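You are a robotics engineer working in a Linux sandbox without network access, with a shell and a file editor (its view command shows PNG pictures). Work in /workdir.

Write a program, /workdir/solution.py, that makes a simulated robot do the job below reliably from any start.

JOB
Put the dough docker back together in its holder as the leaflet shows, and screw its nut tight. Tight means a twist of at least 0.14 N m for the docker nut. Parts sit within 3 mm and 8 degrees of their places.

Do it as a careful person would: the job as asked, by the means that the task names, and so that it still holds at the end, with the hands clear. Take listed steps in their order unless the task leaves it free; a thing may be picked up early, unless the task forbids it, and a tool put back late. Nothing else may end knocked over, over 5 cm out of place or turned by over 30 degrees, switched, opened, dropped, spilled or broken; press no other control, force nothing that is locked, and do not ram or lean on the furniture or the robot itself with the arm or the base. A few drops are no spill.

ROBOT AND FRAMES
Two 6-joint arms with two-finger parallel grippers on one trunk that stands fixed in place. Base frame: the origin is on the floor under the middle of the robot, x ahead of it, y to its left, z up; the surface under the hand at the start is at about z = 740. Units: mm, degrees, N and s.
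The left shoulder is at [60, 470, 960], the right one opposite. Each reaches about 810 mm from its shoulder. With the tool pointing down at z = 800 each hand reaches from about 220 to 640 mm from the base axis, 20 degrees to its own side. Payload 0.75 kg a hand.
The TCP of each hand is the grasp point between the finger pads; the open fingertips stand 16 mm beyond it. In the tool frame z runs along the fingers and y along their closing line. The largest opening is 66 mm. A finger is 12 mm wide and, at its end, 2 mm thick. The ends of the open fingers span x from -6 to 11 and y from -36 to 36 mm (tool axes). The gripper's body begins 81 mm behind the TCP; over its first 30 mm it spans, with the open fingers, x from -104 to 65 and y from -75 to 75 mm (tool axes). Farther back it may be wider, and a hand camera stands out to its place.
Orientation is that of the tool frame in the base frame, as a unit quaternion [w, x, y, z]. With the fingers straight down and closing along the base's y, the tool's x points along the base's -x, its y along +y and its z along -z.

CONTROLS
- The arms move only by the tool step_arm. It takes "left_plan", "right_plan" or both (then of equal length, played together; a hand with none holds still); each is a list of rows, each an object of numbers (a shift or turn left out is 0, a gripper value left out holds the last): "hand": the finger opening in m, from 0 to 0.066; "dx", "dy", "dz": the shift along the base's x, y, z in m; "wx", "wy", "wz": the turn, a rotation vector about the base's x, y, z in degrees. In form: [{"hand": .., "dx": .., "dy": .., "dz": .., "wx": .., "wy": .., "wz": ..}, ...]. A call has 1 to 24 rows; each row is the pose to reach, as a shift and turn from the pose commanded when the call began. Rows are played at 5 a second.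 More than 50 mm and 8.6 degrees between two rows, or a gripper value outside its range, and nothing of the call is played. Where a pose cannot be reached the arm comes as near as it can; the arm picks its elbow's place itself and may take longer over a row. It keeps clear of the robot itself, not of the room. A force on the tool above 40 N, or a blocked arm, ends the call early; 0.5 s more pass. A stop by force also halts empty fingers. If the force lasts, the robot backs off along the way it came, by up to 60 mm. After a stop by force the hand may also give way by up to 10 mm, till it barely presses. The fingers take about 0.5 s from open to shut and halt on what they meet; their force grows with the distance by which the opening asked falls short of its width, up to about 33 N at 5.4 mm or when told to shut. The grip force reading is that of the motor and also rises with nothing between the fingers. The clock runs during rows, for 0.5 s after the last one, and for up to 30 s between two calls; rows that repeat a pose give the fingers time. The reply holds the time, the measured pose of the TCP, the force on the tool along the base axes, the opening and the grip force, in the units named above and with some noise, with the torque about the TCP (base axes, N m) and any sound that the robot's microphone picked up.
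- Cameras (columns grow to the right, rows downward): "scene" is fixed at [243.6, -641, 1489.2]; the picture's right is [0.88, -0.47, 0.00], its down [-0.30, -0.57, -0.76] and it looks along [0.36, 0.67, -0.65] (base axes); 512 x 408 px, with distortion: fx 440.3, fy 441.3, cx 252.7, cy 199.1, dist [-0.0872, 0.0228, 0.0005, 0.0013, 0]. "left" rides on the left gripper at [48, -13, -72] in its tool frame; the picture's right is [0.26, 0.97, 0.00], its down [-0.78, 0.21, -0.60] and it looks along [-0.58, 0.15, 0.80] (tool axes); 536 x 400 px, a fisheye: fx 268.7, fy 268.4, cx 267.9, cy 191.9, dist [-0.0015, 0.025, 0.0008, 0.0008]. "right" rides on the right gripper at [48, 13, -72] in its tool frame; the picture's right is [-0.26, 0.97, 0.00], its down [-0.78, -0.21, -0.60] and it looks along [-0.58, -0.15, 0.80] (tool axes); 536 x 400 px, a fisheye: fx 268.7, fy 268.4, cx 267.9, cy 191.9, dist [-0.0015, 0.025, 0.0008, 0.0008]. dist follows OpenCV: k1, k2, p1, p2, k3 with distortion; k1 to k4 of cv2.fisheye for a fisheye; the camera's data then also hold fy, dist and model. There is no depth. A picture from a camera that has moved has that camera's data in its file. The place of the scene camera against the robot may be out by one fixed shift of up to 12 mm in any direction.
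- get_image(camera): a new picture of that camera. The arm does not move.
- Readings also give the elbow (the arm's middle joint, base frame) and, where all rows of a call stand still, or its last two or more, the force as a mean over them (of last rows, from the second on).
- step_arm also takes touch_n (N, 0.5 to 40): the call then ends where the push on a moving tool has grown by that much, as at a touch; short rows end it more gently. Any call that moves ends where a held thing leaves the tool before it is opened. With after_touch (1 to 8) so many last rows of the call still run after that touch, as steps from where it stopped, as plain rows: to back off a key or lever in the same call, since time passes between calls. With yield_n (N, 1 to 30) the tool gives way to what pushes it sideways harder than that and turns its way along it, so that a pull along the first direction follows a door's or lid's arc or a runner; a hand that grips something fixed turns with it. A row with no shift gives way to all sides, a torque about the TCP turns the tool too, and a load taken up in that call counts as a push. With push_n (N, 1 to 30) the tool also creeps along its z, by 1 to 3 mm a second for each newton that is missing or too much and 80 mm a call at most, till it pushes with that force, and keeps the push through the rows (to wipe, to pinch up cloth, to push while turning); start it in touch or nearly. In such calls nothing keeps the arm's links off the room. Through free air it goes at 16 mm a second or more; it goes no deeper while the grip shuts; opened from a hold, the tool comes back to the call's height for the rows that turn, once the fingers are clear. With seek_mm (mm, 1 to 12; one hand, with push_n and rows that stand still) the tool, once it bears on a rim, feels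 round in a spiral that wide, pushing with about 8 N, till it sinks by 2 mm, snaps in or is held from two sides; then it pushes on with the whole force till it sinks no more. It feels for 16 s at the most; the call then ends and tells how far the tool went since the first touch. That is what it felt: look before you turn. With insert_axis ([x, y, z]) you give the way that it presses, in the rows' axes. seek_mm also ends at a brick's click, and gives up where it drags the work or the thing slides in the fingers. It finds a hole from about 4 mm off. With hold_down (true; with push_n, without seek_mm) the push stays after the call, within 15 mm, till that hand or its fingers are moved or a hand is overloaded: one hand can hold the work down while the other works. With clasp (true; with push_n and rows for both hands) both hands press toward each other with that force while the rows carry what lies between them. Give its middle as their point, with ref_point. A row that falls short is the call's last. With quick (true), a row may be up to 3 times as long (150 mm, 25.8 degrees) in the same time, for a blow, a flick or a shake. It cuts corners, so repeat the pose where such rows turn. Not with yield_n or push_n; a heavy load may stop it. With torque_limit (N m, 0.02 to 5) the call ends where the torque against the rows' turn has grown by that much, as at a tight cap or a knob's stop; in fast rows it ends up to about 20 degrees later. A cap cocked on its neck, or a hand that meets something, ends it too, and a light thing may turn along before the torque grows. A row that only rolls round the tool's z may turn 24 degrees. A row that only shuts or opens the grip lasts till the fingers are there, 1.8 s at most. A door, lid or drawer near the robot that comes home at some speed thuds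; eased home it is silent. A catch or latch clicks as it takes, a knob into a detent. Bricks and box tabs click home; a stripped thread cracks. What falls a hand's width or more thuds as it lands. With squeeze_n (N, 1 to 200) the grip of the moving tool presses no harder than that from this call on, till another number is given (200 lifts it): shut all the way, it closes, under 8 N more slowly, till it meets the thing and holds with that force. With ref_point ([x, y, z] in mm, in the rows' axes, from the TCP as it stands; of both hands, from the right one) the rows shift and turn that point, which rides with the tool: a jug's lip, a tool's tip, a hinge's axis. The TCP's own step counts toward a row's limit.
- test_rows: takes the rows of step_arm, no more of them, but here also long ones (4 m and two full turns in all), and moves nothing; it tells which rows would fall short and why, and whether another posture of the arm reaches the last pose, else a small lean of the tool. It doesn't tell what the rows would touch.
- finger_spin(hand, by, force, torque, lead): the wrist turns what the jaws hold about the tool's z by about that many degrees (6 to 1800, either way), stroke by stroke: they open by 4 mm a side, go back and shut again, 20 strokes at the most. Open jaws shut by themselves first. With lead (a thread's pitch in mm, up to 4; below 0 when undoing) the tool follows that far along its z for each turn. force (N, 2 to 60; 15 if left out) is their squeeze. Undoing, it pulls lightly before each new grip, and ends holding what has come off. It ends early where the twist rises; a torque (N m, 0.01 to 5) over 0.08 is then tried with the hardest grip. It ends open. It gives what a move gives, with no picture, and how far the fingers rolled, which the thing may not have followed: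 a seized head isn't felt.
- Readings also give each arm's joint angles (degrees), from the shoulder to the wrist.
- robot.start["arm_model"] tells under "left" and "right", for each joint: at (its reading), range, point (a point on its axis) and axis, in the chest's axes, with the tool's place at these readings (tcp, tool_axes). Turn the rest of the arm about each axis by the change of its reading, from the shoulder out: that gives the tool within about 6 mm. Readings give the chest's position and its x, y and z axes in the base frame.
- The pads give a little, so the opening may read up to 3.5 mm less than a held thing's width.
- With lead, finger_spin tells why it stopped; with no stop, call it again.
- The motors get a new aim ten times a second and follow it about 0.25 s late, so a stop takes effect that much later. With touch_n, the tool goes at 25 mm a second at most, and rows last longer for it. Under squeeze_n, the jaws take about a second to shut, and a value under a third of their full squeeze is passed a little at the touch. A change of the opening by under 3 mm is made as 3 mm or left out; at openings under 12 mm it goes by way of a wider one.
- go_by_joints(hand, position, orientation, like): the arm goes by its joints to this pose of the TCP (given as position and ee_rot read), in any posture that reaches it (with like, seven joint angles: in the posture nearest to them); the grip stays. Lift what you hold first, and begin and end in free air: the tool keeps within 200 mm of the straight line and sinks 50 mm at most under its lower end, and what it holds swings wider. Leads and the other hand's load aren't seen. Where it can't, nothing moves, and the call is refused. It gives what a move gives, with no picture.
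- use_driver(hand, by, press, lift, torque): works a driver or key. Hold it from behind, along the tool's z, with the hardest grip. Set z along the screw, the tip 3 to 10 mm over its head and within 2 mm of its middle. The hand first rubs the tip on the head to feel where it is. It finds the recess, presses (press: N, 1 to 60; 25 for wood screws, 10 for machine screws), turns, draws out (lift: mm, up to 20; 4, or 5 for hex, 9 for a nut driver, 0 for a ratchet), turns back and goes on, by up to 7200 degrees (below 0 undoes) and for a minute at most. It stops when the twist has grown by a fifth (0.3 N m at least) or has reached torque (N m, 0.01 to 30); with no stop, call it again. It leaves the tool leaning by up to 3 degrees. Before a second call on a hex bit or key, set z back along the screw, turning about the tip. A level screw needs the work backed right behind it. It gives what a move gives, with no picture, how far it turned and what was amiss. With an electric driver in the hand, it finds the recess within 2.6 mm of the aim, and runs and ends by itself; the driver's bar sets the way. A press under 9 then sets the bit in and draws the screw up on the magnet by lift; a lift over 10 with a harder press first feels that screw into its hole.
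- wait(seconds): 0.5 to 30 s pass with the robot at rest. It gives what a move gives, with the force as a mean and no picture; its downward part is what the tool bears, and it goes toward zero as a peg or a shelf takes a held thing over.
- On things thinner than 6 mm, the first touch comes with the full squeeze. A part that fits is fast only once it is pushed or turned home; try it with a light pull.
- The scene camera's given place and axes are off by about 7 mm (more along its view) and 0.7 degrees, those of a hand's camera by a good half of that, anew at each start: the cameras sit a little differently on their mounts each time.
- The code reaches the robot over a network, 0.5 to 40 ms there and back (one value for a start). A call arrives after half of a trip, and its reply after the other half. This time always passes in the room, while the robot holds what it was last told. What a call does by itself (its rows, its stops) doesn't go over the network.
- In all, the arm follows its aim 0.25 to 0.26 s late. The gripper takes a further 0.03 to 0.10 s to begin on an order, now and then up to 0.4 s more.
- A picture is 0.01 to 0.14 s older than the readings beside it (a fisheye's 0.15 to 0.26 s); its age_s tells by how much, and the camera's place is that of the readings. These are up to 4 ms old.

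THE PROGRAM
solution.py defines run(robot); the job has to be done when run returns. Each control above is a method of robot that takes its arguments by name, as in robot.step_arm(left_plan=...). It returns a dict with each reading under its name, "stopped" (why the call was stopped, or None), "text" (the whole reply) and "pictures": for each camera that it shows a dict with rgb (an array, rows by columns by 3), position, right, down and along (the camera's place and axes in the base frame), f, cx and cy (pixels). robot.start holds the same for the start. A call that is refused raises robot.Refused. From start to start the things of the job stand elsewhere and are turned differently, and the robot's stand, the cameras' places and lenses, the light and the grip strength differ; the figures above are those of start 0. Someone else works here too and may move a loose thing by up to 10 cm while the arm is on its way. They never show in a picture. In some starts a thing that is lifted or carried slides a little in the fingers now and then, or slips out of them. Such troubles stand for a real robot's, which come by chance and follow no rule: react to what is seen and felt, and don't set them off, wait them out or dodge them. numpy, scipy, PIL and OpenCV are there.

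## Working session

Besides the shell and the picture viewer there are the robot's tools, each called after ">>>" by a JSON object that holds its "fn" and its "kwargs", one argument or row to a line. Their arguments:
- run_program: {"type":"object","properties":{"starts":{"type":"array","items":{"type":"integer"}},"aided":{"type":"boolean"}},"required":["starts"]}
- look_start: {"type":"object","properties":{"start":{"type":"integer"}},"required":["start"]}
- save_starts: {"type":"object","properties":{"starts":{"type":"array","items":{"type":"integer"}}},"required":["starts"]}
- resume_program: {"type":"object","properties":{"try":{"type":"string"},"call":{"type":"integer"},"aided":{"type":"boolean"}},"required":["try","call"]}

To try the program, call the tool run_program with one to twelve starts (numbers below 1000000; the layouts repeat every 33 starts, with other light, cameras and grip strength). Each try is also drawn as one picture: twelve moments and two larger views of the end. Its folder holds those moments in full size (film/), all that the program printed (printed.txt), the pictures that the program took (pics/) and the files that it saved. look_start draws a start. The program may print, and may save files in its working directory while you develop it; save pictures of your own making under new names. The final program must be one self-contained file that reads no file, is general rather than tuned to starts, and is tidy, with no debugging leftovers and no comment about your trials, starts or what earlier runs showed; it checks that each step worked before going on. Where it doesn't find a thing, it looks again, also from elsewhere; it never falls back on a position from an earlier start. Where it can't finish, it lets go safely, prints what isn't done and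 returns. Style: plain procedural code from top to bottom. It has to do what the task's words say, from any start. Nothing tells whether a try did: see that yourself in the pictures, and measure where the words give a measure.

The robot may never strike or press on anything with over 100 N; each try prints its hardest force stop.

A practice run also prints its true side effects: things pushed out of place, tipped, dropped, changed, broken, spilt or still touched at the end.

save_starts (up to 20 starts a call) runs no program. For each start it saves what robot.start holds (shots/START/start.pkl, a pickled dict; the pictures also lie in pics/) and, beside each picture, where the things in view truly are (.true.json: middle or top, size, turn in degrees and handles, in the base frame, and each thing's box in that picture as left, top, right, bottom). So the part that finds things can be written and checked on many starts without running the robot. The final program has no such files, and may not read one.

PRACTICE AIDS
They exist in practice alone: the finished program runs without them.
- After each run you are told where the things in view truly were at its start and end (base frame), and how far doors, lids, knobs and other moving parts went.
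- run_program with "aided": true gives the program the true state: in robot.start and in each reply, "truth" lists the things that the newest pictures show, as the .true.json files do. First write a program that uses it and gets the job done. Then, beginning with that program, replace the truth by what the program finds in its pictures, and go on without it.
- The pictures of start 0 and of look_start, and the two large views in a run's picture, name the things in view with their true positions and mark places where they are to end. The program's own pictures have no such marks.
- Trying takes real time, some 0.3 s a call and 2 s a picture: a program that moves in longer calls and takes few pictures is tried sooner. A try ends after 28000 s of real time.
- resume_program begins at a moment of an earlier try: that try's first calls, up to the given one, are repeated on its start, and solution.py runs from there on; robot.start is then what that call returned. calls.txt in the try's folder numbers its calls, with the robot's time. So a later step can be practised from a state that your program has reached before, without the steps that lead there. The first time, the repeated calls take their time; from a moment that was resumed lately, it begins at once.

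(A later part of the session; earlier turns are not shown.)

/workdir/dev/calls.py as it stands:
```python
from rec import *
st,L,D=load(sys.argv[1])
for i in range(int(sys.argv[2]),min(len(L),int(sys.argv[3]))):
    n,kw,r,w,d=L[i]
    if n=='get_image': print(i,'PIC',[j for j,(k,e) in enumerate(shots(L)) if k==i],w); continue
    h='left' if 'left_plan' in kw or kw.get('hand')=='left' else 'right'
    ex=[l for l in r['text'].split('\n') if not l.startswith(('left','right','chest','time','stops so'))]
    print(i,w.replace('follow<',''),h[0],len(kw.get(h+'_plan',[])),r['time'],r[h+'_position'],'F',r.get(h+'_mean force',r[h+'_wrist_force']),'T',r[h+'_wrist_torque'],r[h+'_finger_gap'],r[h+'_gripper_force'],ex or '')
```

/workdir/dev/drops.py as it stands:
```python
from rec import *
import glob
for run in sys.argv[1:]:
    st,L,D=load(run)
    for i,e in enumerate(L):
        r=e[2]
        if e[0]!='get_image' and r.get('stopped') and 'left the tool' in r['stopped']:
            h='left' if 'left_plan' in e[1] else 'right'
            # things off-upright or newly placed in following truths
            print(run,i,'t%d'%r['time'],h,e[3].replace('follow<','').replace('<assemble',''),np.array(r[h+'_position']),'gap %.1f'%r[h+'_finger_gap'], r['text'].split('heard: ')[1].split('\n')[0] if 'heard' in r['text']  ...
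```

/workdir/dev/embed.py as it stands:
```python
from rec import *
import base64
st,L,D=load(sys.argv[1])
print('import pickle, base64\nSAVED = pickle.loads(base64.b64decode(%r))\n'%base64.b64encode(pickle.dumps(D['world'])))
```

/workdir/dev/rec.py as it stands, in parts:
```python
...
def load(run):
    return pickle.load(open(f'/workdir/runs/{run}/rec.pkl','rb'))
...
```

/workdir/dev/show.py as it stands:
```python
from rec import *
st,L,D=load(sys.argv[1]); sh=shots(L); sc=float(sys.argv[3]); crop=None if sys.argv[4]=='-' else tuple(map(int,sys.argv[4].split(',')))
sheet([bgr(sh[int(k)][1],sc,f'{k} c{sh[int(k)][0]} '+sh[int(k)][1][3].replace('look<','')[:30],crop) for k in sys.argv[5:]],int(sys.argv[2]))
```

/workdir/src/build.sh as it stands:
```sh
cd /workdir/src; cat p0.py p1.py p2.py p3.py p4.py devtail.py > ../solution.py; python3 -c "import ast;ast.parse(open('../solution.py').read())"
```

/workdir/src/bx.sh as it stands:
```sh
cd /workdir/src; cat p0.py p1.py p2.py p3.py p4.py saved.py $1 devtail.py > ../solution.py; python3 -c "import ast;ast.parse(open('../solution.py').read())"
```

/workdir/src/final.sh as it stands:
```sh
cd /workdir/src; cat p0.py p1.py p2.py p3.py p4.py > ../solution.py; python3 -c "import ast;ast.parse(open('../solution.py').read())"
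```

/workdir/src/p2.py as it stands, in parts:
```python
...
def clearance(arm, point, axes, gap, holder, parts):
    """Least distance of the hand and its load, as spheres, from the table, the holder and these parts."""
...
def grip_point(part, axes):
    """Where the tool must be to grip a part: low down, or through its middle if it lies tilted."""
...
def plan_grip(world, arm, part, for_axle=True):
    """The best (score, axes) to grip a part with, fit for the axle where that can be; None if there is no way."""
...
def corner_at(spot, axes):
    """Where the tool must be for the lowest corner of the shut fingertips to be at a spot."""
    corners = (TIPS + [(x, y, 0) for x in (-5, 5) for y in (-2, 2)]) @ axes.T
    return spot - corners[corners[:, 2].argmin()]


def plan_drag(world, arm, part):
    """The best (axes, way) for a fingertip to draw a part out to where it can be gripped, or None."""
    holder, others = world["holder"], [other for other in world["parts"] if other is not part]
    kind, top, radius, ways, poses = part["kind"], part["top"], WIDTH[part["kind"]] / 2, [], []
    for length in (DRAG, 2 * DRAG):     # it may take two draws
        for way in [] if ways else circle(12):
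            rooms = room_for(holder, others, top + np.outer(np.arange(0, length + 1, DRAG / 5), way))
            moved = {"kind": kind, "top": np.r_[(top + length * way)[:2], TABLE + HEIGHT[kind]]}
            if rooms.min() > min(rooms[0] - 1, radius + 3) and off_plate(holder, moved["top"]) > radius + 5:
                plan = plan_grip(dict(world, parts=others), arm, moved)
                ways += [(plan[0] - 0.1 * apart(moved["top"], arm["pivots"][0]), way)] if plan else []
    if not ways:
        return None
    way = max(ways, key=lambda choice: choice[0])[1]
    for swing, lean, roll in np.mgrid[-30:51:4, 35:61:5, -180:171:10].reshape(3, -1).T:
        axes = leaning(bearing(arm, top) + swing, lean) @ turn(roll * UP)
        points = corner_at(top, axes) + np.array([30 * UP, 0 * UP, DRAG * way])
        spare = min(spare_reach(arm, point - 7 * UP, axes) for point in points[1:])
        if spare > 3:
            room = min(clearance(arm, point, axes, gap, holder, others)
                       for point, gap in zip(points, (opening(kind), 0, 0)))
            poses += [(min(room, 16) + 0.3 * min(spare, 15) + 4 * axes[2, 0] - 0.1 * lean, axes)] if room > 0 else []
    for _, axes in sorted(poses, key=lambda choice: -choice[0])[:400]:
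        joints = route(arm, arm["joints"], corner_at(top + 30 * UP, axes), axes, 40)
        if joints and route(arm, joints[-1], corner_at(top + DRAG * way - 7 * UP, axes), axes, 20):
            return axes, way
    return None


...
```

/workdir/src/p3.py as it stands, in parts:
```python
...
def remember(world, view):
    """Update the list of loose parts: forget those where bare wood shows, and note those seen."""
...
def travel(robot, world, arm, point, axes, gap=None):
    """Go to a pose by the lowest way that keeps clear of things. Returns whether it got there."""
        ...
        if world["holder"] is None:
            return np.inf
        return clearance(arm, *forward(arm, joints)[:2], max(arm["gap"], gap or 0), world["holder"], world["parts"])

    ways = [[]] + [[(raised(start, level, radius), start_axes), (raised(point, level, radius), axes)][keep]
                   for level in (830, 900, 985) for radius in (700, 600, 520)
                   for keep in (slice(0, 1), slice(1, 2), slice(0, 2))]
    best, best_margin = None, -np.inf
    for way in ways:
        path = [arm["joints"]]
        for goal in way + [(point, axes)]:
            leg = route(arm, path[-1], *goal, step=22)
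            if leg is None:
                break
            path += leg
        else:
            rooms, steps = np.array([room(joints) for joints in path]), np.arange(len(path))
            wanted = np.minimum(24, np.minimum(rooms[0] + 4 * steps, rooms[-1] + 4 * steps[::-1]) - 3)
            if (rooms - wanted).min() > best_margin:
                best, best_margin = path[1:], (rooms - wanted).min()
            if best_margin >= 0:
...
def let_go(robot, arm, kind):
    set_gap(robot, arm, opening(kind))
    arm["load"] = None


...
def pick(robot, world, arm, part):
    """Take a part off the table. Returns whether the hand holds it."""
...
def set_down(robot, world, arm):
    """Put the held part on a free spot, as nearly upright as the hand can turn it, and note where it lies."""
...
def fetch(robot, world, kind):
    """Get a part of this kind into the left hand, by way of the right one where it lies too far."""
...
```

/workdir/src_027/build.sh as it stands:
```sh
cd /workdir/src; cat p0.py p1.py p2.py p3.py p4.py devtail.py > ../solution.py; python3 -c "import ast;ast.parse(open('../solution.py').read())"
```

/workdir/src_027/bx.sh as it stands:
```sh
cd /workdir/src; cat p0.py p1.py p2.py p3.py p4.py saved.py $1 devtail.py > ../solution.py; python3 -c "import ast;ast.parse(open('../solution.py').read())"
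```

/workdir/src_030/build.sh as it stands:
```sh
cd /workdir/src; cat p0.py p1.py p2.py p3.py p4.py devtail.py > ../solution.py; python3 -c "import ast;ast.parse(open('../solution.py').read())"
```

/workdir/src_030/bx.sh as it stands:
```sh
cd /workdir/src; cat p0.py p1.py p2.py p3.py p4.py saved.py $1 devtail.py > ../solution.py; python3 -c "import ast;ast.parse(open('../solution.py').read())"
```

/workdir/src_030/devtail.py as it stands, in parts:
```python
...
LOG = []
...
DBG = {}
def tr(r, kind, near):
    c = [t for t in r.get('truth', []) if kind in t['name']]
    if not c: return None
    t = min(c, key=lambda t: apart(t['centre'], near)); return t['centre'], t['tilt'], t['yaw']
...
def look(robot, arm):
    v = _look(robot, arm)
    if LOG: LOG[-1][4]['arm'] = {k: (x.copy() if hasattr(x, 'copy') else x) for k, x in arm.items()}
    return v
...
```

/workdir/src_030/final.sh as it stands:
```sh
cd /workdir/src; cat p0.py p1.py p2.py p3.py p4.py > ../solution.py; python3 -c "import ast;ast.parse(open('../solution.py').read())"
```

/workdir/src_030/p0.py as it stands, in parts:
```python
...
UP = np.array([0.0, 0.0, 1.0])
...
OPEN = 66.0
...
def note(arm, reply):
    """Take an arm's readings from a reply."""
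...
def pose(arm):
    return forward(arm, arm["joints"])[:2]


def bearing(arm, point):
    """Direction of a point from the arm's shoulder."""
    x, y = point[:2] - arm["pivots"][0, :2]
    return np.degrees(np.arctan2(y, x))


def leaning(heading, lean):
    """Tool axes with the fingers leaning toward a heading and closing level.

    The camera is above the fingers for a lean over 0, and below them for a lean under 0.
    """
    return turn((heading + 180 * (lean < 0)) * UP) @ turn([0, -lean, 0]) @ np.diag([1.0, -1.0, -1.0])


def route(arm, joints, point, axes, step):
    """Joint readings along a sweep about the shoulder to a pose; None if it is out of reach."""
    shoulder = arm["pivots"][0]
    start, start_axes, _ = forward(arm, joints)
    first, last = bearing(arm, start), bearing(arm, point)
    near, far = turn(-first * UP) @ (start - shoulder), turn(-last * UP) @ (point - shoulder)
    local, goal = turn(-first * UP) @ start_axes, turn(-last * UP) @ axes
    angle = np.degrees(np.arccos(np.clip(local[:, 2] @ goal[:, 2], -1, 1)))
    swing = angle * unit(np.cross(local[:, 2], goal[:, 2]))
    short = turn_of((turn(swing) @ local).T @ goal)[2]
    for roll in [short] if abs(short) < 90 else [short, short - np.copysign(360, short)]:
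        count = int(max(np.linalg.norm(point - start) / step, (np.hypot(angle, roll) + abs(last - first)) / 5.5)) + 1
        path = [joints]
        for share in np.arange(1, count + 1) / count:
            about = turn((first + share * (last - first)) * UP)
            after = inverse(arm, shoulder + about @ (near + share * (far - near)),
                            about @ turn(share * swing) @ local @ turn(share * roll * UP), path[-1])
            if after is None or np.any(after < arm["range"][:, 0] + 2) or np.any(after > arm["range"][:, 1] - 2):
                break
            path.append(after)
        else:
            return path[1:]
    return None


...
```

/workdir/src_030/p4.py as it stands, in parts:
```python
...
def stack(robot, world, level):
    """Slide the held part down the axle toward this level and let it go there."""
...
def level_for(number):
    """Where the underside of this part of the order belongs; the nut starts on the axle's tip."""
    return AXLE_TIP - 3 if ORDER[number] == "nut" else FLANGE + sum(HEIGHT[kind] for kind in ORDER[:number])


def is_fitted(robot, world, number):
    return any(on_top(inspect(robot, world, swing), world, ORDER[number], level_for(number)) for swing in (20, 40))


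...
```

```bash
cd /workdir; python3 dev/embed.py 030_start102 > src/saved.py; cat > src/xfringe.py <<'E'
# dev: from a saved world; the last wheel is put at the fringe of the reach and fetched again
RNG = np.random.default_rng(1)
def new_arm(start, side):
    arm = SAVED['arms'][side]; note(arm, start); return arm
def assemble(robot, world):
    world.update(SAVED); DBG.update(arms=world['arms'], world=world, cases=[])
    arm, kind = world['arms']['left'], 'wheel'
    for spot in [(655, 150), (665, 120), (690, 130), (650, 95), (725, 190), None]:
        n = len(LOG)
        ok = fetch(robot, world, kind); look(robot, arm)
        print('case', n, len(LOG), ok, tr(LOG[-1][2], kind, pose(arm)[0]))
        if not ok: return 'lost'
        if spot is None: break
        spot = np.array([*spot, 775.0]); done = False
        for lean in (35, 40, 45, 50, 55, 60):
            for swing in (14, 8, 20, 28, 36):
                axes = leaning(bearing(arm, spot) + swing, lean)
                for up in (0, 30, 60):
                    point = spot + up * UP - axes @ arm['load']['top']
                    if not done and clearance(arm, point, axes, 50, world['holder'], world['parts']) > 3 and route(arm, arm['joints'], point, axes, 40) and travel(robot, world, arm, point, axes): done = True
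        if not done:
            set_down(robot, world, arm)
            part = [p for p in world['parts'] if p['kind'] == kind][0]
            keep = plan_grip
            globals()['plan_grip'] = lambda w, a, p, for_axle=True: keep(w, a, p, False)
            pick(robot, world, arm, part); globals()['plan_grip'] = keep
            for lean in (35, 40, 45, 50, 55, 60):
                for swing in (-14, -20, -8, -26):
                    axes = leaning(bearing(arm, spot) + swing, -lean)
                    for up in (0, 30, 60):
                        if done: continue
                        point = spot + up * UP - axes @ arm['load']['top']
                        if clearance(arm, point, axes, 50, world['holder'], world['parts']) > 3 and route(arm, arm['joints'], point, axes, 40) and travel(robot, world, arm, point, axes): done = True
        if not done:
            print('cannot place', spot); set_down(robot, world, arm); continue
        let_go(robot, arm, kind)
        travel(robot, world, arm, [610, 270, 950], leaning(0, 28), gap=OPEN); remember(world, look(robot, arm))
        print('placed', spot, tr(LOG[-1][2], kind, spot))
    stack(robot, world, level_for(8))
    print('fitted', is_fitted(robot, world, 8))
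E
sh src/bx.sh xfringe.py
```

```text
(no output)
```

>>> {"fn": "resume_program", "kwargs": {
  "try": "030_start102",
  "call": 246,
  "aided": true
}}

```text
start 102: the program ran to its end; ended at 658 s after 128 calls; force stops 0; side effects: none; picture: runs/031_start102/film.png
truly, at the start (base frame, mm): pin wheel middle [444.0, 196.0, 747.0], turned -112.0 degrees; docker spacer middle [442.0, 11.0, 746.0], turned -102.0 degrees; pin wheel middle [355.0, 263.0, 747.0], turned -74.0 degrees; docker spacer middle [434.0, -35.0, 746.0], turned -58.0 degrees; pin wheel middle [568.0, 276.0, 747.0], turned -90.0 degrees; docker spacer middle [377.0, -103.0, 746.0], turned -83.0 degrees; pin wheel middle [583.0, 199.0, 747.0], turned -52.0 degrees; docker spacer middle [425.0, -131.0, 746.0], turned -75.0 degrees; pin wheel middle [649.0, 377.0, 747.0], turned -48.0 degrees; end collar middle [619.0, -181.0, 744.0], turned -116.0 degrees; docker nut middle [566.0, -341.0, 749.0], turned -104.0 degrees; docker frame middle [570.0, -18.0, 836.0], turned -90.0 degrees
truly, at the end (base frame, mm): pin wheel middle [570.0, 81.0, 815.0], turned -120.0 degrees; pin wheel middle [570.0, 80.0, 789.0], turned -89.0 degrees; docker spacer middle [570.0, 80.0, 879.0], turned -51.0 degrees; pin wheel middle [570.0, 80.0, 866.0], turned -91.0 degrees; pin wheel middle [396.0, 299.0, 747.0], turned -29.0 degrees; pin wheel middle [570.0, 81.0, 841.0], turned -88.0 degrees; end collar middle [619.0, -181.0, 744.0], turned -116.0 degrees; docker nut middle [566.0, -341.0, 749.0], turned -104.0 degrees; docker frame middle [570.0, -17.0, 836.0], turned -90.0 degrees
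case 0 30 True ([412.0, 18.0, 792.0], 0, -43.0)
placed [655. 150. 775.] ([644.0, 145.0, 747.0], 0, -36.0)
case 34 128 False ([396.0, 299.0, 747.0], 0, -29.0)
Stopped because lost. Not done: fit wheel, fit collar, fit nut, tighten nut.
```

```bash
cd /workdir; python3 dev/brief.py 031_start102; python3 dev/calls.py 031_start102 30 60 | cut -c1-220
```

```text
0 t423 l pick P0 P1 gap29.4 w(665,151,747)t1
10 t441 l set_down rel w(415,17,747)t0 P2
19 t460 l pick P3 P4 gap29.1 w(412,18,747)t0 P5
30 t479 l follow<follow<travel<assemble
31 t481 l set_gap<let_go<assemble rel w(570,81,841)t0
32 t483 l follow<follow<travel<assemble P6
34 t486 r search P7 P8 P9 P10 P11 P12 P13 P14 P15 P16 P17
56 t522 l pick P18
59 t526 l fetch P19 P20 P21 P22 P23 P24 P25 P26 P27 P28 P29 P30 P31 P32 P33 P34 P35 P36 P37 P38 P39 P40 P41
30 travel<assemble l 20 479.7 [638.3, 135.0, 841.4] F [-3.0, 1.8, -0.4] T [-0.09, -0.07, 0.0] 29.1 19.2 
31 set_gap<let_go<assemble l 3 481.0 [638.4, 134.5, 841.7] F [-1.3, 0.82, 0.04] T [0.07, 0.06, 0.03] 50.2 0.1 
32 travel<assemble l 10 483.6 [612.0, 254.7, 954.7] F [2.4, -2.7, 0.3] T [0.07, 0.1, 0.05] 66.0 0.1 
33 PIC [6] look<look<assemble
34 travel<search<fetch<assemble r 13 486.9 [517.5, -257.6, 931.9] F [-1.0, -0.9, -0.5] T [0.01, -0.01, 0.03] 66.0 0.1 
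35 PIC [7] look<look<search<fetch<assemble
36 travel<search<fetch<assemble r 13 490.1 [397.7, -166.4, 893.9] F [0.2, 0.5, -0.3] T [0.03, -0.07, 0.0] 66.0 0.0 
37 PIC [8] look<look<search<fetch<assemble
38 travel<search<fetch<assemble r 11 493.0 [394.1, -331.3, 882.3] F [1.4, 0.0, 0.9] T [-0.04, 0.07, -0.01] 66.0 0.1 
39 PIC [9] look<look<search<fetch<assemble
40 travel<search<fetch<assemble r 7 495.0 [327.9, -389.6, 950.5] F [-1.3, -0.1, -0.6] T [0.04, 0.01, -0.03] 66.0 0.0 
41 PIC [10] look<look<search<fetch<assemble
42 travel<search<fetch<assemble l 17 499.0 [434.9, -20.3, 994.2] F [-1.0, 2.9, -1.1] T [-0.07, -0.02, -0.02] 66.0 0.1 
43 PIC [11] look<look<search<fetch<assemble
44 travel<search<fetch<assemble l 8 501.3 [546.3, 41.4, 983.6] F [-2.0, 2.3, -0.9] T [-0.03, -0.07, -0.01] 66.0 0.0 
45 PIC [12] look<look<search<fetch<assemble
46 travel<search<fetch<assemble l 13 504.5 [608.7, 259.4, 955.1] F [1.6, -1.0, -0.2] T [-0.04, -0.08, 0.01] 66.0 0.0 
47 PIC [13] look<look<search<fetch<assemble
48 travel<search<fetch<assemble l 12 507.5 [498.7, 427.4, 990.2] F [-0.6, -0.1, 0.1] T [0.02, -0.04, -0.01] 66.0 0.1 
49 PIC [14] look<look<search<fetch<assemble
50 travel<search<fetch<assemble l 16 511.3 [404.5, 431.7, 995.1] F [-0.2, 0.1, 0.5] T [-0.02, -0.07, -0.07] 66.0 0.1 
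51 PIC [15] look<look<search<fetch<assemble
52 travel<search<fetch<assemble l 13 514.6 [414.3, 221.2, 879.4] F [0.1, 0.4, -1.7] T [-0.02, 0.01, -0.01] 66.0 0.1 
53 PIC [16] look<look<search<fetch<assemble
54 travel<search<fetch<assemble l 6 516.4 [436.9, 220.9, 954.1] F [-1.4, 1.6, -0.5] T [-0.05, -0.07, -0.04] 66.0 0.0 
55 PIC [17] look<look<search<fetch<assemble
56 travel<pick<fetch<assemble l 24 522.2 [551.9, 176.0, 844.3] F [-3.2, 1.4, 1.1] T [0.0, -0.1, -0.03] 49.9 0.0 
57 travel<pick<fetch<assemble l 10 524.8 [634.0, 139.4, 814.7] F [-1.3, 1.2, -0.3] T [-0.05, -0.07, 0.01] 49.9 0.0 
58 PIC [18] look<look<pick<fetch<assemble
59 move<fetch<assemble l 3 526.1 [634.7, 138.7, 820.4] F [1.3, -1.4, 0.2] T [0.04, -0.01, -0.04] 65.7 0.0 
```

```bash
cd /workdir; python3 dev/calls.py 031_start102 60 128 | grep -v PIC | cut -c1-150; python3 dev/show.py 031_start102 4 0.6 - 6 13 18 19 20 21 22 23 24 25 26 27
```

```text
61 travel<drag<fetch<assemble l 24 535.8 [577.6, 171.7, 828.0] F [-1.1, 0.9, 1.1] T [0.06, 0.02, -0.05] 49.6 0.0 
62 travel<drag<fetch<assemble l 15 539.3 [631.3, 144.1, 793.7] F [-3.5, 0.8, 0.0] T [-0.03, -0.09, 0.06] 49.6 0.1 
64 move<drag<fetch<assemble l 6 541.2 [633.2, 141.8, 770.6] F [2.7, -1.5, -0.4] T [-0.01, 0.04, -0.03] 0.0 0.1 
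65 settle<drag<fetch<assemble l 4 542.5 [633.9, 139.3, 775.4] F [-5.0, 1.4, -0.5] T [-0.03, -0.04, 0.03] 0.0 0.1 
66 drag<fetch<assemble l 19 546.9 [606.1, 183.3, 763.7] F [3.0, -1.7, 1.0] T [0.01, 0.07, -0.03] 0.0 0.1 
67 move<drag<fetch<assemble l 5 548.4 [604.8, 184.5, 778.0] F [2.5, -0.9, -1.1] T [0.03, 0.09, -0.07] 0.0 0.1 
68 move<fetch<assemble l 4 549.8 [606.6, 185.4, 814.5] F [1.8, -1.3, -0.5] T [-0.05, -0.02, 0.01] 65.7 0.1 
70 move<fetch<assemble l 3 551.2 [606.0, 185.7, 815.1] F [-1.6, 0.2, -1.0] T [-0.03, -0.05, 0.02] 65.7 0.1 
72 move<fetch<assemble l 3 552.7 [605.6, 185.7, 815.9] F [-1.8, 0.5, -1.0] T [-0.04, -0.08, 0.05] 65.7 0.2 
74 move<fetch<assemble l 3 556.4 [605.2, 186.0, 816.1] F [0.0, -0.1, 0.0] T [0.01, -0.01, 0.03] 65.7 0.1 
76 travel<drag<fetch<assemble l 3 561.6 [608.0, 183.3, 797.6] F [-1.1, 0.5, 0.4] T [-0.01, -0.09, 0.04] 51.5 0.0 
78 move<drag<fetch<assemble l 7 563.6 [610.2, 182.1, 774.2] F [-2.2, 1.5, -0.2] T [0.01, -0.13, 0.04] 0.0 22.5 
79 settle<drag<fetch<assemble l 4 565.0 [611.5, 180.7, 776.3] F [3.1, -1.4, 0.1] T [0.01, 0.06, -0.04] 0.0 22.8 
80 drag<fetch<assemble l 20 569.5 [562.7, 206.4, 761.8] F [2.6, -2.0, -1.1] T [0.0, 0.11, -0.06] 0.0 23.2 
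81 move<drag<fetch<assemble l 5 571.1 [563.1, 206.5, 783.4] F [2.1, -0.5, -0.2] T [-0.01, 0.06, -0.07] 0.0 22.9 
82 move<fetch<assemble l 4 572.4 [564.3, 206.6, 818.5] F [0.8, 0.6, -0.7] T [0.02, -0.03, 0.0] 66.0 0.1 
84 move<fetch<assemble l 3 576.1 [564.3, 206.6, 819.1] F [0.23, 0.0, -0.65] T [-0.04, -0.03, 0.06] 66.0 0.0 
86 move<fetch<assemble l 3 579.9 [564.5, 206.6, 819.5] F [1.29, -0.54, -0.41] T [0.04, 0.03, 0.0] 66.0 0.1 
88 travel<drag<fetch<assemble l 4 585.7 [562.6, 207.6, 797.1] F [2.2, -1.0, -1.2] T [0.0, 0.09, -0.03] 51.8 0.0 
90 move<drag<fetch<assemble l 7 587.8 [564.8, 204.4, 772.0] F [1.3, -0.3, -0.4] T [0.03, 0.07, -0.05] 0.0 18.3 
91 settle<drag<fetch<assemble l 4 589.1 [564.0, 201.9, 773.2] F [-0.1, 0.0, -0.2] T [0.0, -0.01, 0.01] 0.0 18.6 
92 drag<fetch<assemble l 19 593.5 [518.8, 229.2, 762.4] F [0.5, 0.1, -0.2] T [-0.03, -0.03, 0.01] 0.0 18.3 
93 move<drag<fetch<assemble l 5 595.1 [520.6, 228.6, 784.1] F [1.0, -1.0, -0.5] T [-0.02, 0.05, -0.1] 0.0 18.6 
94 move<fetch<assemble l 4 596.4 [521.3, 229.1, 816.1] F [2.4, 0.2, -0.8] T [0.0, 0.05, -0.06] 66.0 0.1 
96 move<fetch<assemble l 3 599.9 [521.2, 229.3, 816.5] F [-0.5, 0.1, -0.6] T [-0.04, -0.06, 0.04] 66.0 0.1 
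98 travel<drag<fetch<assemble l 3 605.2 [517.6, 226.9, 795.3] F [-0.5, 0.2, -0.5] T [0.03, -0.11, 0.05] 52.1 0.0 
100 move<drag<fetch<assemble l 7 607.2 [519.5, 226.8, 775.0] F [1.3, -0.9, 0.2] T [0.02, 0.02, -0.05] 0.0 23.2 
101 drag<fetch<assemble l 19 611.5 [470.8, 253.1, 761.9] F [-0.1, 0.5, -0.7] T [0.01, -0.01, 0.02] 0.0 23.2 
102 move<drag<fetch<assemble l 5 613.1 [472.3, 253.0, 784.6] F [1.2, 0.4, -0.4] T [0.0, 0.01, -0.02] 0.0 22.7 
103 move<fetch<assemble l 4 614.4 [473.5, 254.2, 817.0] F [-1.0, 0.2, -1.1] T [0.01, -0.06, 0.05] 65.7 0.0 
105 move<fetch<assemble l 3 618.0 [473.8, 253.9, 817.4] F [0.42, -0.56, -0.33] T [0.07, -0.05, 0.02] 65.7 0.1 
107 travel<drag<fetch<assemble l 4 623.5 [470.2, 254.1, 793.1] F [0.3, -0.5, 0.0] T [0.01, 0.0, -0.07] 51.8 0.1 
109 move<drag<fetch<assemble l 6 625.3 [472.5, 250.9, 772.8] F [0.2, 0.5, -0.9] T [-0.06, 0.06, -0.05] 0.0 14.2 
110 settle<drag<fetch<assemble l 4 626.6 [474.3, 249.8, 774.0] F [0.9, -0.1, 0.1] T [-0.02, 0.05, -0.05] 0.0 14.9 
111 drag<fetch<assemble l 19 631.0 [424.9, 275.7, 762.7] F [-0.7, -0.8, 0.5] T [0.11, -0.01, 0.02] 0.0 14.4 
112 move<drag<fetch<assemble l 5 632.6 [427.7, 275.2, 785.3] F [-0.1, 0.1, 0.0] T [0.05, -0.05, 0.06] 0.0 14.4 
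113 move<fetch<assemble l 4 633.9 [430.2, 275.8, 817.1] F [1.1, -0.8, 0.1] T [-0.08, 0.02, -0.07] 66.0 0.0 
115 move<fetch<assemble l 3 637.8 [430.0, 275.9, 816.9] F [0.15, 0.34, -0.59] T [-0.03, 0.04, 0.02] 66.0 0.2 
117 travel<drag<fetch<assemble l 4 643.8 [422.2, 275.3, 792.2] F [0.3, 0.0, -1.8] T [-0.04, 0.04, -0.03] 52.1 0.1 
119 move<drag<fetch<assemble l 6 645.6 [424.4, 273.0, 773.1] F [0.1, 0.0, 0.2] T [0.1, -0.05, 0.01] 0.0 17.8 
120 settle<drag<fetch<assemble l 4 647.0 [426.8, 272.4, 774.5] F [0.4, 0.2, -0.7] T [-0.06, 0.06, -0.09] 0.0 17.4 
121 drag<fetch<assemble l 19 651.4 [380.1, 299.3, 762.4] F [0.5, -1.0, 0.9] T [0.08, 0.0, -0.01] 0.0 17.7 
122 move<drag<fetch<assemble l 5 652.9 [382.0, 300.1, 784.2] F [0.1, -0.7, 0.0] T [0.08, 0.0, 0.03] 0.0 17.0 
123 move<fetch<assemble l 4 654.2 [383.5, 302.0, 817.8] F [0.0, -0.9, -0.4] T [-0.05, 0.03, 0.0] 66.0 0.1 
125 move<fetch<assemble l 3 657.9 [383.1, 302.1, 817.6] F [0.31, -0.28, 0.53] T [0.08, -0.03, 0.02] 66.0 0.1 
```

View /workdir/pics/a.png

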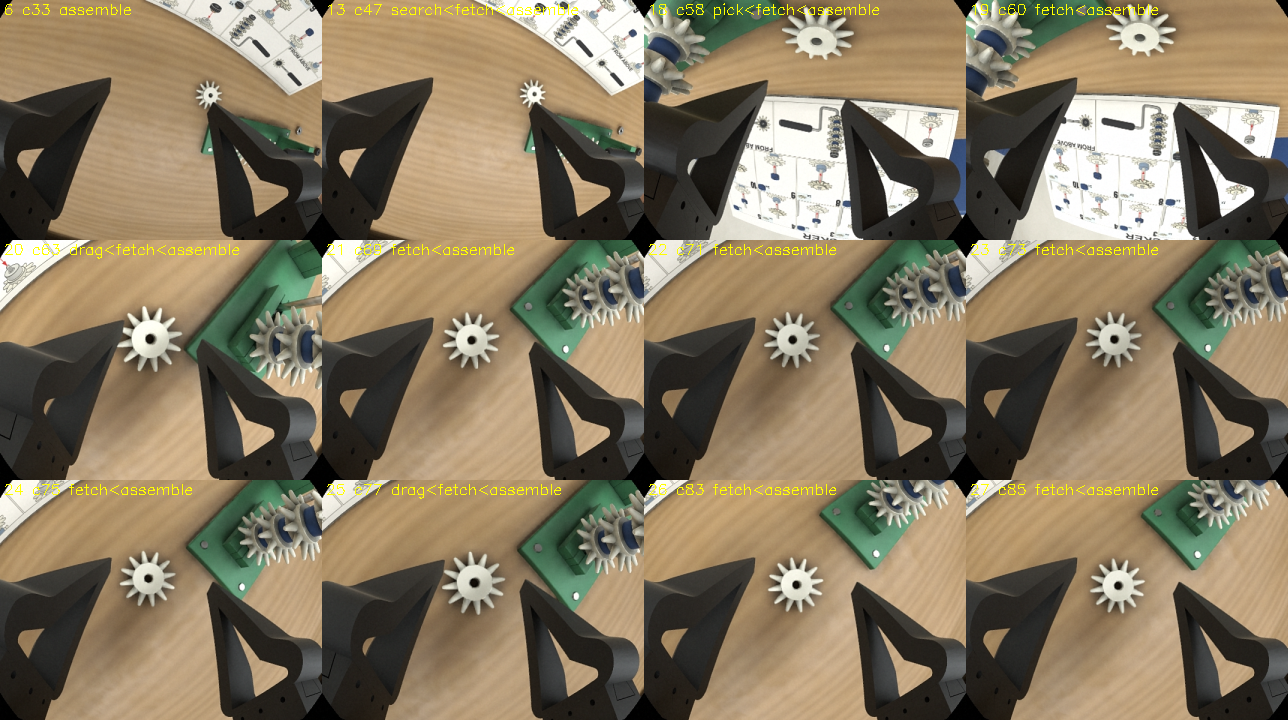

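```bash
cd /workdir; python3 - <<'E'
def sub(f, a, b):
    s=open(f).read(); assert s.count(a)==1, (f,a,s.count(a)); open(f,'w').write(s.replace(a,b))
sub('src/p0.py', '''def route(arm, joints, point, axes, step):
    """Joint readings along a sweep about the shoulder to a pose; None if it is out of reach."""
''', '''def route(arm, joints, point, axes, step, most_roll=270):
    """Joint readings along a sweep about the shoulder to a pose; None if it is out of reach.

    Where the wrist cannot roll the short way round, it may roll the long way, by most_roll at most.
    """
''')
sub('src/p0.py', '''    for roll in [short] if abs(short) < 90 else [short, short - np.copysign(360, short)]:
''', '''    for roll in [short, short - np.copysign(360, short)][:1 + (360 - abs(short) <= most_roll)]:
''')
sub('src/p3.py', '''    for way in ways:
        path = [arm["joints"]]
        for goal in way + [(point, axes)]:
            leg = route(arm, path[-1], *goal, step=22)
''', '''    for way, most_roll in [(way, most_roll) for most_roll in (270, 360) for way in ways]:
        path = [arm["joints"]]
        for goal in way + [(point, axes)]:
            leg = route(arm, path[-1], *goal, 22, most_roll)
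''')
sub('src/p2.py', '''corner_at(top + 30 * UP, axes), axes, 40)''', '''corner_at(top + 30 * UP, axes), axes, 40, most_roll=360)''')
sub('src/p2.py', '''[:400]:''', '''[:100]:''')
E
sh src/build.sh; export OMP_NUM_THREADS=1; time python3 dev/gaps.py wheel 886 630 770 40 240 20;  time python3 dev/gaps.py spacer 874 540 740 -200 200 20
python3 - <<'E'
import sys; sys.path.insert(0,'dev')
from rec import *
import time
st,L,D=load('031_start102'); W=D['world']; arm=W['arms']['left']
def follow(robot,arm,path,**kw): print('path',len(path),np.array(path)[::8]); arm['joints']=np.array(path[-1]); return {'stopped':None}
S.follow=follow
S.note(arm,L[68][2]); print(arm['joints'])
part={'kind':'wheel','top':np.array([618,193,754.])}; W['parts']=[part]
t=time.time(); axes=S.plan_grip(W,arm,part)[1]; print(S.travel(None,W,arm,S.grip_point(part,axes)+60*S.UP,axes,gap=50),time.time()-t)
E
```

```text
y from 240 to 40
 770 XXXXXXXXXXX
 750 ddXXXXXXXXX
 730 ldddXXXXXXX
 710 ...dddXXXXX
 690 .....dddXXX
 670 ....lldddXX
 650 ....lldddXX
 630 ....l######
y from 200 to -200
 740 dXXXXXXXXXXXXXXXXXXXd
 720 dddXXXXXXXXXXXXXXXddd
 700 ..dddXXXXXXXXXXXdddrr
 680 ...dddXXXXXXXXXdddrrr
 660 ..llddXXXXXXXXddddrrr
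 640 ..lddddXXXXXXXDdddrrr
 620 ..l###############rrr
 600 ..l#dXXXXXXXXX##d#rrr
 580 ..l#d######XXX##d#rrr
 560 ..l#d######ddX##d#rrr
 540 ..l#..Xdd.dr.d##r#rrr
[ 21.6  46.8  70.9  30.7  38.7 117.9]
path 60 [[  21.7   46.6   71.2   30.2   38.3  112.9]
 [  23.    44.9   73.8   25.7   34.7   73.6]
 [  24.3   43.5   76.    20.1   31.4   35.6]
 [  25.7   42.2   77.9   13.2   28.6   -1.1]
 [  27.1   41.1   79.6    5.    26.4  -36.3]
 [  28.6   40.3   81.1   -4.5   24.9  -70.2]
 [  30.1   39.6   82.3  -14.7   24.2 -103.3]
 [  31.5   39.2   83.3  -24.9   24.6 -136.4]]
True 0.3641695976257324
real	0m42.528s
user	1m17.017s
sys	0m0.196s

real	2m0.256s
user	3m40.951s
sys	0m0.163s
```

```bash
cd /workdir; sh src/bx.sh xfringe.py
```

```text
(no output)
```

>>> {"fn": "resume_program", "kwargs": {
  "try": "030_start102",
  "call": 246,
  "aided": true
}}

```text
start 102: the program ran to its end; ended at 865 s after 251 calls; force stops 0; side effects: none; picture: runs/032_start102/film.png
truly, at the start (base frame, mm): pin wheel middle [444.0, 196.0, 747.0], turned -112.0 degrees; docker spacer middle [442.0, 11.0, 746.0], turned -102.0 degrees; pin wheel middle [355.0, 263.0, 747.0], turned -74.0 degrees; docker spacer middle [434.0, -35.0, 746.0], turned -58.0 degrees; pin wheel middle [568.0, 276.0, 747.0], turned -90.0 degrees; docker spacer middle [377.0, -103.0, 746.0], turned -83.0 degrees; pin wheel middle [583.0, 199.0, 747.0], turned -52.0 degrees; docker spacer middle [425.0, -131.0, 746.0], turned -75.0 degrees; pin wheel middle [649.0, 377.0, 747.0], turned -48.0 degrees; end collar middle [619.0, -181.0, 744.0], turned -116.0 degrees; docker nut middle [566.0, -341.0, 749.0], turned -104.0 degrees; docker frame middle [570.0, -18.0, 836.0], turned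 -90.0 degrees
truly, at the end (base frame, mm): pin wheel middle [571.0, 80.0, 815.0], turned -120.0 degrees; docker spacer middle [570.0, 80.0, 853.0], turned -83.0 degrees; pin wheel middle [571.0, 80.0, 789.0], turned -90.0 degrees; docker spacer middle [570.0, 80.0, 879.0], turned -51.0 degrees; pin wheel middle [570.0, 80.0, 866.0], turned -90.0 degrees; docker spacer middle [570.0, 80.0, 802.0], turned -60.0 degrees; pin wheel middle [725.0, 110.0, 747.0], turned 61.0 degrees; docker spacer middle [570.0, 80.0, 828.0], turned -46.0 degrees; pin wheel middle [570.0, 80.0, 841.0], turned -88.0 degrees; end collar middle [619.0, -181.0, 744.0], turned -116.0 degrees; docker nut middle [566.0, -341.0, 749.0], turned -104.0 degrees; docker frame middle [570.0, -18.0, 836.0], turned -90.0 degrees; leaflet middle [847.0, 86.0, 873.0], turned -104.0 degrees
case 0 29 True ([413.0, 16.0, 792.0], 1, -43.0)
placed [655. 150. 775.] ([654.0, 139.0, 747.0], 0, -36.0)
case 33 83 True ([415.0, 18.0, 791.0], 0, -13.0)
placed [665. 120. 775.] ([646.0, 116.0, 747.0], 0, 14.0)
case 88 151 True ([421.0, 16.0, 791.0], 0, 49.0)
placed [690. 130. 775.] ([725.0, 110.0, 747.0], 0, 61.0)
case 156 249 False ([570.0, 80.0, 866.0], 0, -90.0)
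Stopped because lost. Not done: fit wheel, fit collar, fit nut, tighten nut.
```

```bash
cd /workdir; python3 dev/brief.py 032_start102 | cut -c1-260; python3 - <<'E'
import sys; sys.path.insert(0,'dev')
from rec import *
st,L,D=load('032_start102')
for i,e in enumerate(L[:156]):
    if e[0]=='step_arm':
        f=np.array(e[2]['left_wrist_force'])
        if np.linalg.norm(f)>7: print(i,e[3][:40],f,e[2]['left_position'])
print([(p['kind'],p['top']) for p in D['world']['parts']])
E
python3 dev/show.py 032_start102 4 0.6 - 42 43 47 48 49 50 51 52
```

```text
0 t423 l pick P0 P1 gap29.4 w(665,151,747)t1
9 t440 l set_down rel w(414,18,747)t0 P2
19 t461 l pick P3 P4 gap29.1 w(412,18,747)t0 P5
29 t478 l follow<follow<travel<assemble
30 t479 l set_gap<let_go<assemble rel w(570,81,841)t0
31 t482 l follow<follow<travel<assemble P6
33 t485 r search P7 P8 P9 P10 P11 P12 P13 P14 P15 P16 P17
55 t520 l pick P18 P19 gap29.1 w(654,139,747)t0
64 t537 l set_down rel w(416,17,747)t0 P20
72 t556 l pick P21 P22 gap29.1 w(415,19,747)t0 P23
83 t575 l follow<follow<travel<assemble
85 t578 l set_gap<let_go<assemble rel w(569,80,841)t1
86 t581 l follow<follow<travel<assemble P24
88 t584 r search P25 P26 P27 P28 P29 P30 P31 P32 P33 P34 P35
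110 t622 l fetch P36 P37
121 t648 l pick P38 P39 gap29.1 w(647,161,747)t0
133 t669 l set_down rel w(421,15,747)t0 P40
141 t685 l pick P41 P42 gap29.4 w(421,17,747)t0 P43
151 t704 l follow<follow<travel<assemble
153 t708 l set_gap<let_go<assemble rel w(725,110,747)t0
154 t711 l follow<follow<travel<assemble P44
156 t714 r search P45 P46 P47 P48 P49 P50 P51 P52 P53 P54 P55 P56 P57 P58 P59 P60 P61 P62 P63 P64 P65 P66 P67 P68 P69 P70 P71 P72 P73 P74 P75 P76 P77 P78 P79 P80 P81 P82 P83 P84 P85 P86 P87 P88 P89
249 t863 l park
[('collar', array([ 624.6, -176.6,  749. ])), ('nut', array([ 573.1, -338.4,  758. ]))]
```

View /workdir/pics/a.png

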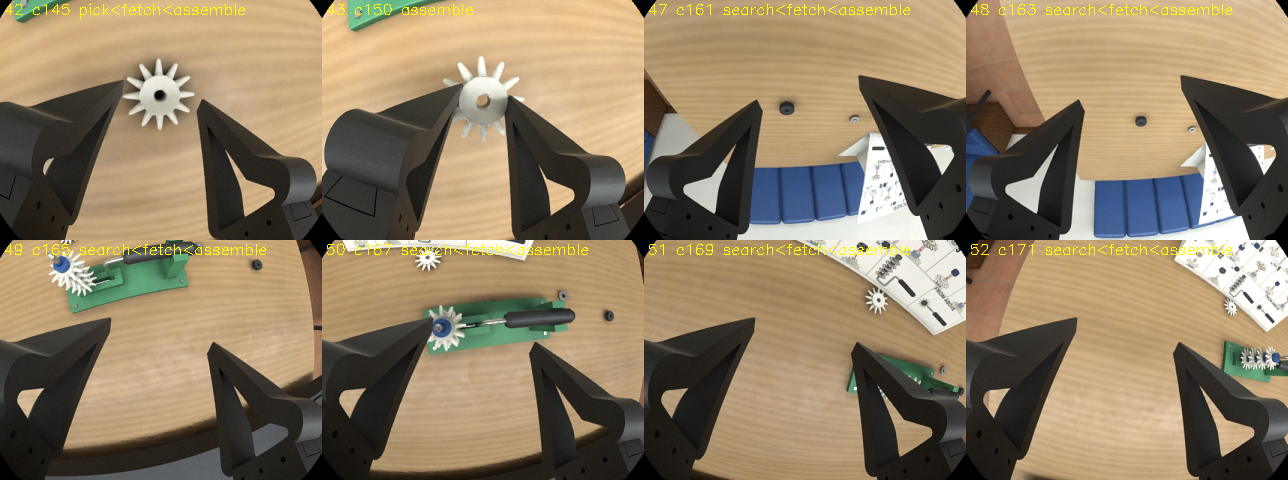

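```bash
cd /workdir; sh src/build.sh; cat > dev/tight2.py <<'E'
from rec import *
import glob
for f in sorted(glob.glob('/workdir/runs/%s_*/rec.pkl'%sys.argv[1])):
    run=f.split('/')[-2]; st,L,D=load(run)
    T=[e for e in L if 'stroke<tighten' in e[3]]
    if not T: continue
    nut=lambda r:[(t['centre'][2],t['yaw']) for t in r['truth'] if t['name']=='docker nut']
    print(run,len(T),' | '.join('%s%.2f'%('S' if e[2]['stopped'] else '',e[2]['left_wrist_torque'][2]) for e in T[-7:]),'free mean %.2f'%np.mean([e[2]['left_wrist_torque'][2] for e in T[5:35]]),[nut(e[2]) for e in L[-25:] if e[0]=='get_image'])
print(T[-1][2]['stopped'])
E
python3 dev/tight2.py 030; python3 dev/drops.py $(ls runs | grep ^030) | cut -c1-200
```

```text
030_start100 47 0.04 | -0.01 | 0.00 | 0.05 | S-0.17 | S-0.29 | S-0.21 free mean 0.00 [[(919.0, -67.0)], [(919.0, -80.0)], [(919.0, -84.0)]]
030_start101 47 0.07 | 0.03 | -0.05 | 0.19 | S-0.22 | S-0.04 | S-0.03 free mean 0.00 [[(919.0, -52.0)], [(919.0, -58.0)], [(919.0, -58.0)]]
030_start103 47 0.01 | -0.05 | 0.07 | -0.03 | S-0.10 | S0.01 | S-0.04 free mean 0.02 [[(919.0, -63.0)], [(919.0, -89.0)], [(919.0, -93.0)]]
030_start105 47 0.05 | -0.04 | 0.02 | 0.05 | S-0.15 | S-0.20 | S-0.13 free mean 0.02 [[(919.0, -8.0)], [(919.0, -28.0)], [(919.0, -29.0)]]
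030_start107 49 -0.01 | -0.04 | 0.05 | 0.13 | S-0.27 | S-0.15 | S-0.03 free mean -0.02 [[(919.0, 17.0)], [(919.0, -43.0)], [(919.0, -43.0)]]
030_start108 47 0.01 | 0.04 | -0.06 | 0.01 | S-0.29 | S-0.22 | S-0.28 free mean 0.00 [[(919.0, -51.0)], [(919.0, -73.0)], [(919.0, -74.0)]]
030_start110 47 0.06 | 0.03 | 0.03 | 0.04 | S-0.06 | S-0.05 | S-0.02 free mean 0.02 [[(919.0, -49.0)], [(919.0, -69.0)], [(919.0, -70.0)]]
030_start111 51 0.03 | 0.09 | S-0.12 | S0.01 | 0.26 | 0.22 | S-0.11 free mean 0.01 [[(919.0, -46.0)], [(919.0, -46.0)], [(919.0, -50.0)]]
030_start113 53 S-0.21 | 0.29 | 0.14 | 0.20 | 0.17 | S-0.04 | S-0.15 free mean 0.00 [[(919.0, -85.0)], [(919.0, -90.0)], [(919.0, -90.0)], [(919.0, -90.0)]]
030_start114 47 0.01 | 0.04 | -0.04 | 0.09 | S-0.12 | S-0.26 | S-0.28 free mean 0.00 [[(919.0, -87.0)], [(919.0, -120.0)], [(919.0, -122.0)]]
030_start99 55 0.08 | 0.25 | 0.11 | 0.17 | 0.09 | S-0.14 | S-0.14 free mean 0.02 [[(919.0, -72.0)], [(919.0, -72.0)], [(919.0, -79.0)]]
stopped in row 17 (left hand): the torque grew by the amount asked; the commanded pose is now the measured one
```

```bash
cd /workdir; cat dev/tight.py; cat > dev/tight3.py <<'E'
from rec import *
import glob
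for f in sorted(glob.glob('/workdir/runs/%s_*/rec.pkl'%sys.argv[1])):
    run=f.split('/')[-2]; st,L,D=load(run)
    I=[i for i,e in enumerate(L) if 'stroke<tighten' in e[3]]
    if not I: continue
    nut=lambda r:[t['yaw'] for t in r['truth'] if t['name']=='docker nut'][0]
    out=[]
    for i in I[41:]:
        a,b=L[i-1][2],L[i][2]
        out.append('%d%s(%.2f)'%((nut(a)-nut(L[min(i+1,len(L)-1)][2])+180)%360-180,'S' if b['stopped'] else '',b['left_wrist_torque'][2]))
    print(run[4:],'F%.0f'%L[I[-1]-1][2]['left_gripper_force'],'gap',L[I[-1]-1][2]['left_finger_gap'],*out)
E
python3 dev/tight3.py 030; python3 dev/tight3.py 027
```

```text
from rec import *
for run in sys.argv[1:]:
    st,L,D=load(run)
    if 'strokes' not in D: print(run,'-'); continue
    s=D['strokes']; z=[x[6][0][2] if x[6] else 0 for x in s]; yaw=[x[6][2] if x[6] else 0 for x in s]
    dy=[round((a-b)%360) if (a-b)%360<300 else round((a-b)%360-360) for a,b in zip(yaw[:-1],yaw[1:])]
    print(run,len(s),'h0 %.1f hend'%s[0][1],[round(float(x[1]),1) for x in s[-3:]],'z',z[0],z[-1],'stops',[x[0] for x in s if x[2]],'dyaw',dy[-8:],'min',min(dy[:-8]),'Tz',[x[4][2] for x in s[-5:]], 'grip',max(e[2].get('left_gripper_force',0) for e in L))
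start100 F33 gap 25.7 49(-0.01) 49(0.00) 46(0.05) 13S(-0.17) 4S(-0.29) 0S(-0.21)
start101 F33 gap 25.3 48(0.03) 49(-0.05) 46(0.19) 7S(-0.22) 0S(-0.04) 0S(-0.03)
start103 F33 gap 25.7 48(-0.05) 48(0.07) 48(-0.03) 27S(-0.10) 4S(0.01) 0S(-0.04)
start105 F33 gap 24.4 48(-0.04) 49(0.02) 49(0.05) 20S(-0.15) 1S(-0.20) 1S(-0.13)
start107 F33 gap 25.0 47(0.03) 49(-0.01) 49(-0.04) 46(0.05) 15(0.13) 0S(-0.27) 0S(-0.15) 0S(-0.03)
start108 F33 gap 25.4 48(0.04) 48(-0.06) 49(0.01) 22S(-0.29) 1S(-0.22) -1S(-0.28)
start110 F23 gap 25.9 49(0.03) 48(0.03) 48(0.04) 21S(-0.06) 1S(-0.05) 3S(-0.02)
start111 F24 gap 26.0 48(-0.01) 48(-0.06) 49(0.02) 46(0.03) 6(0.09) 3S(-0.12) 0S(0.01) 3(0.26) 1(0.22) 0S(-0.11)
start113 F21 gap 26.3 48(0.00) 48(0.04) 47(0.02) 47(0.05) 18(-0.04) 4S(-0.21) 5(0.29) 0(0.14) 0(0.20) 0(0.17) 0S(-0.04) 0S(-0.15)
start114 F33 gap 25.2 48(0.04) 48(-0.04) 48(0.09) 33S(-0.12) 2S(-0.26) 1S(-0.28)
start99 F21 gap 25.5 47(0.04) 48(-0.01) 48(0.05) 35(0.10) 2(0.06) 1S(-0.14) 0(0.19) 0(0.08) 0(0.25) 0(0.11) 6(0.17) 1(0.09) 0S(-0.14) 1S(-0.14)
start33 F33 gap 25.8 48(-0.01) 49(-0.01) 48(0.03) 44(0.17) 0S(-0.26) 1S(0.04) -1S(-0.18)
start34 F33 gap 25.6 48(0.07) 49(-0.01) 48(0.03) 22S(-0.23) 0S(-0.27) -1S(0.09)
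start35 F33 gap 24.0 48(0.00) 48(0.08) 48(0.14) 7S(-0.28) 0S(-0.31) 0S(-0.03)
start36 F33 gap 25.2 48(0.01) 49(0.00) 47(0.10) 20S(-0.26) 0S(-0.22) 0S(-0.10)
start38 F20 gap 25.2 48(0.03) 48(0.00) 48(0.05) 29S(-0.29) 0S(-0.14) 0S(0.00)
start40 F27 gap 25.2 48(-0.01) 47(-0.04) 48(0.15) 15S(-0.15) 0S(-0.09) 0S(-0.29)
start42 F31 gap 24.7 48(-0.01) 48(0.04) 49(0.03) 27S(-0.23) 0S(-0.07) 0S(-0.12)
start43 F33 gap 24.8 48(0.02) 47(0.00) 48(-0.02) 39S(-0.10) 0S(-0.06) 0S(-0.02)
start46 F21 gap 26.2 48(-0.04) 48(-0.04) 48(0.00) 29(0.22) 9S(-0.16) -1(0.22) 1(0.16) 0S(-0.19) 0S(-0.18)
start47 F27 gap 25.9 48(0.05) 48(0.01) 48(-0.03) 34(0.14) 6S(-0.25) 4(0.26) 1(0.26) -1(0.29) 1(0.27) 0S(-0.20) 0S(-0.17) -1(0.33) 1(0.29) -1(0.27) 1(0.32) -1(0.33) 1(0.26) 0S(-0.12) -1(0.34) 0(0.19) 0S(-0.14) 0S(0.02)
start48 F26 gap 25.8 49(0.04) 48(0.02) 48(0.08) 32(0.01) 9S(-0.20) 3S(-0.32) 0S(-0.18)
```

```bash
cd /workdir; sh src/final.sh; cp -r src src_033; awk 'length>120{print FILENAME": "FNR}' solution.py; grep -n -i -E "truth|open\(|pickle|DBG|LOG\b|debug|trial" solution.py; wc -l solution.py; md5sum solution.py
```

```text
244:    logs = np.log(cv2.GaussianBlur(picture["rgb"].astype(np.float32), (0, 0), 0.7) + 8)
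247:    wood = (blue < -0.27) & (light > np.log(70)) & (light < logs[..., 0])
1254 solution.py
30a6cdc3a55aa9aa2f69bedfc62fc611  solution.py
```

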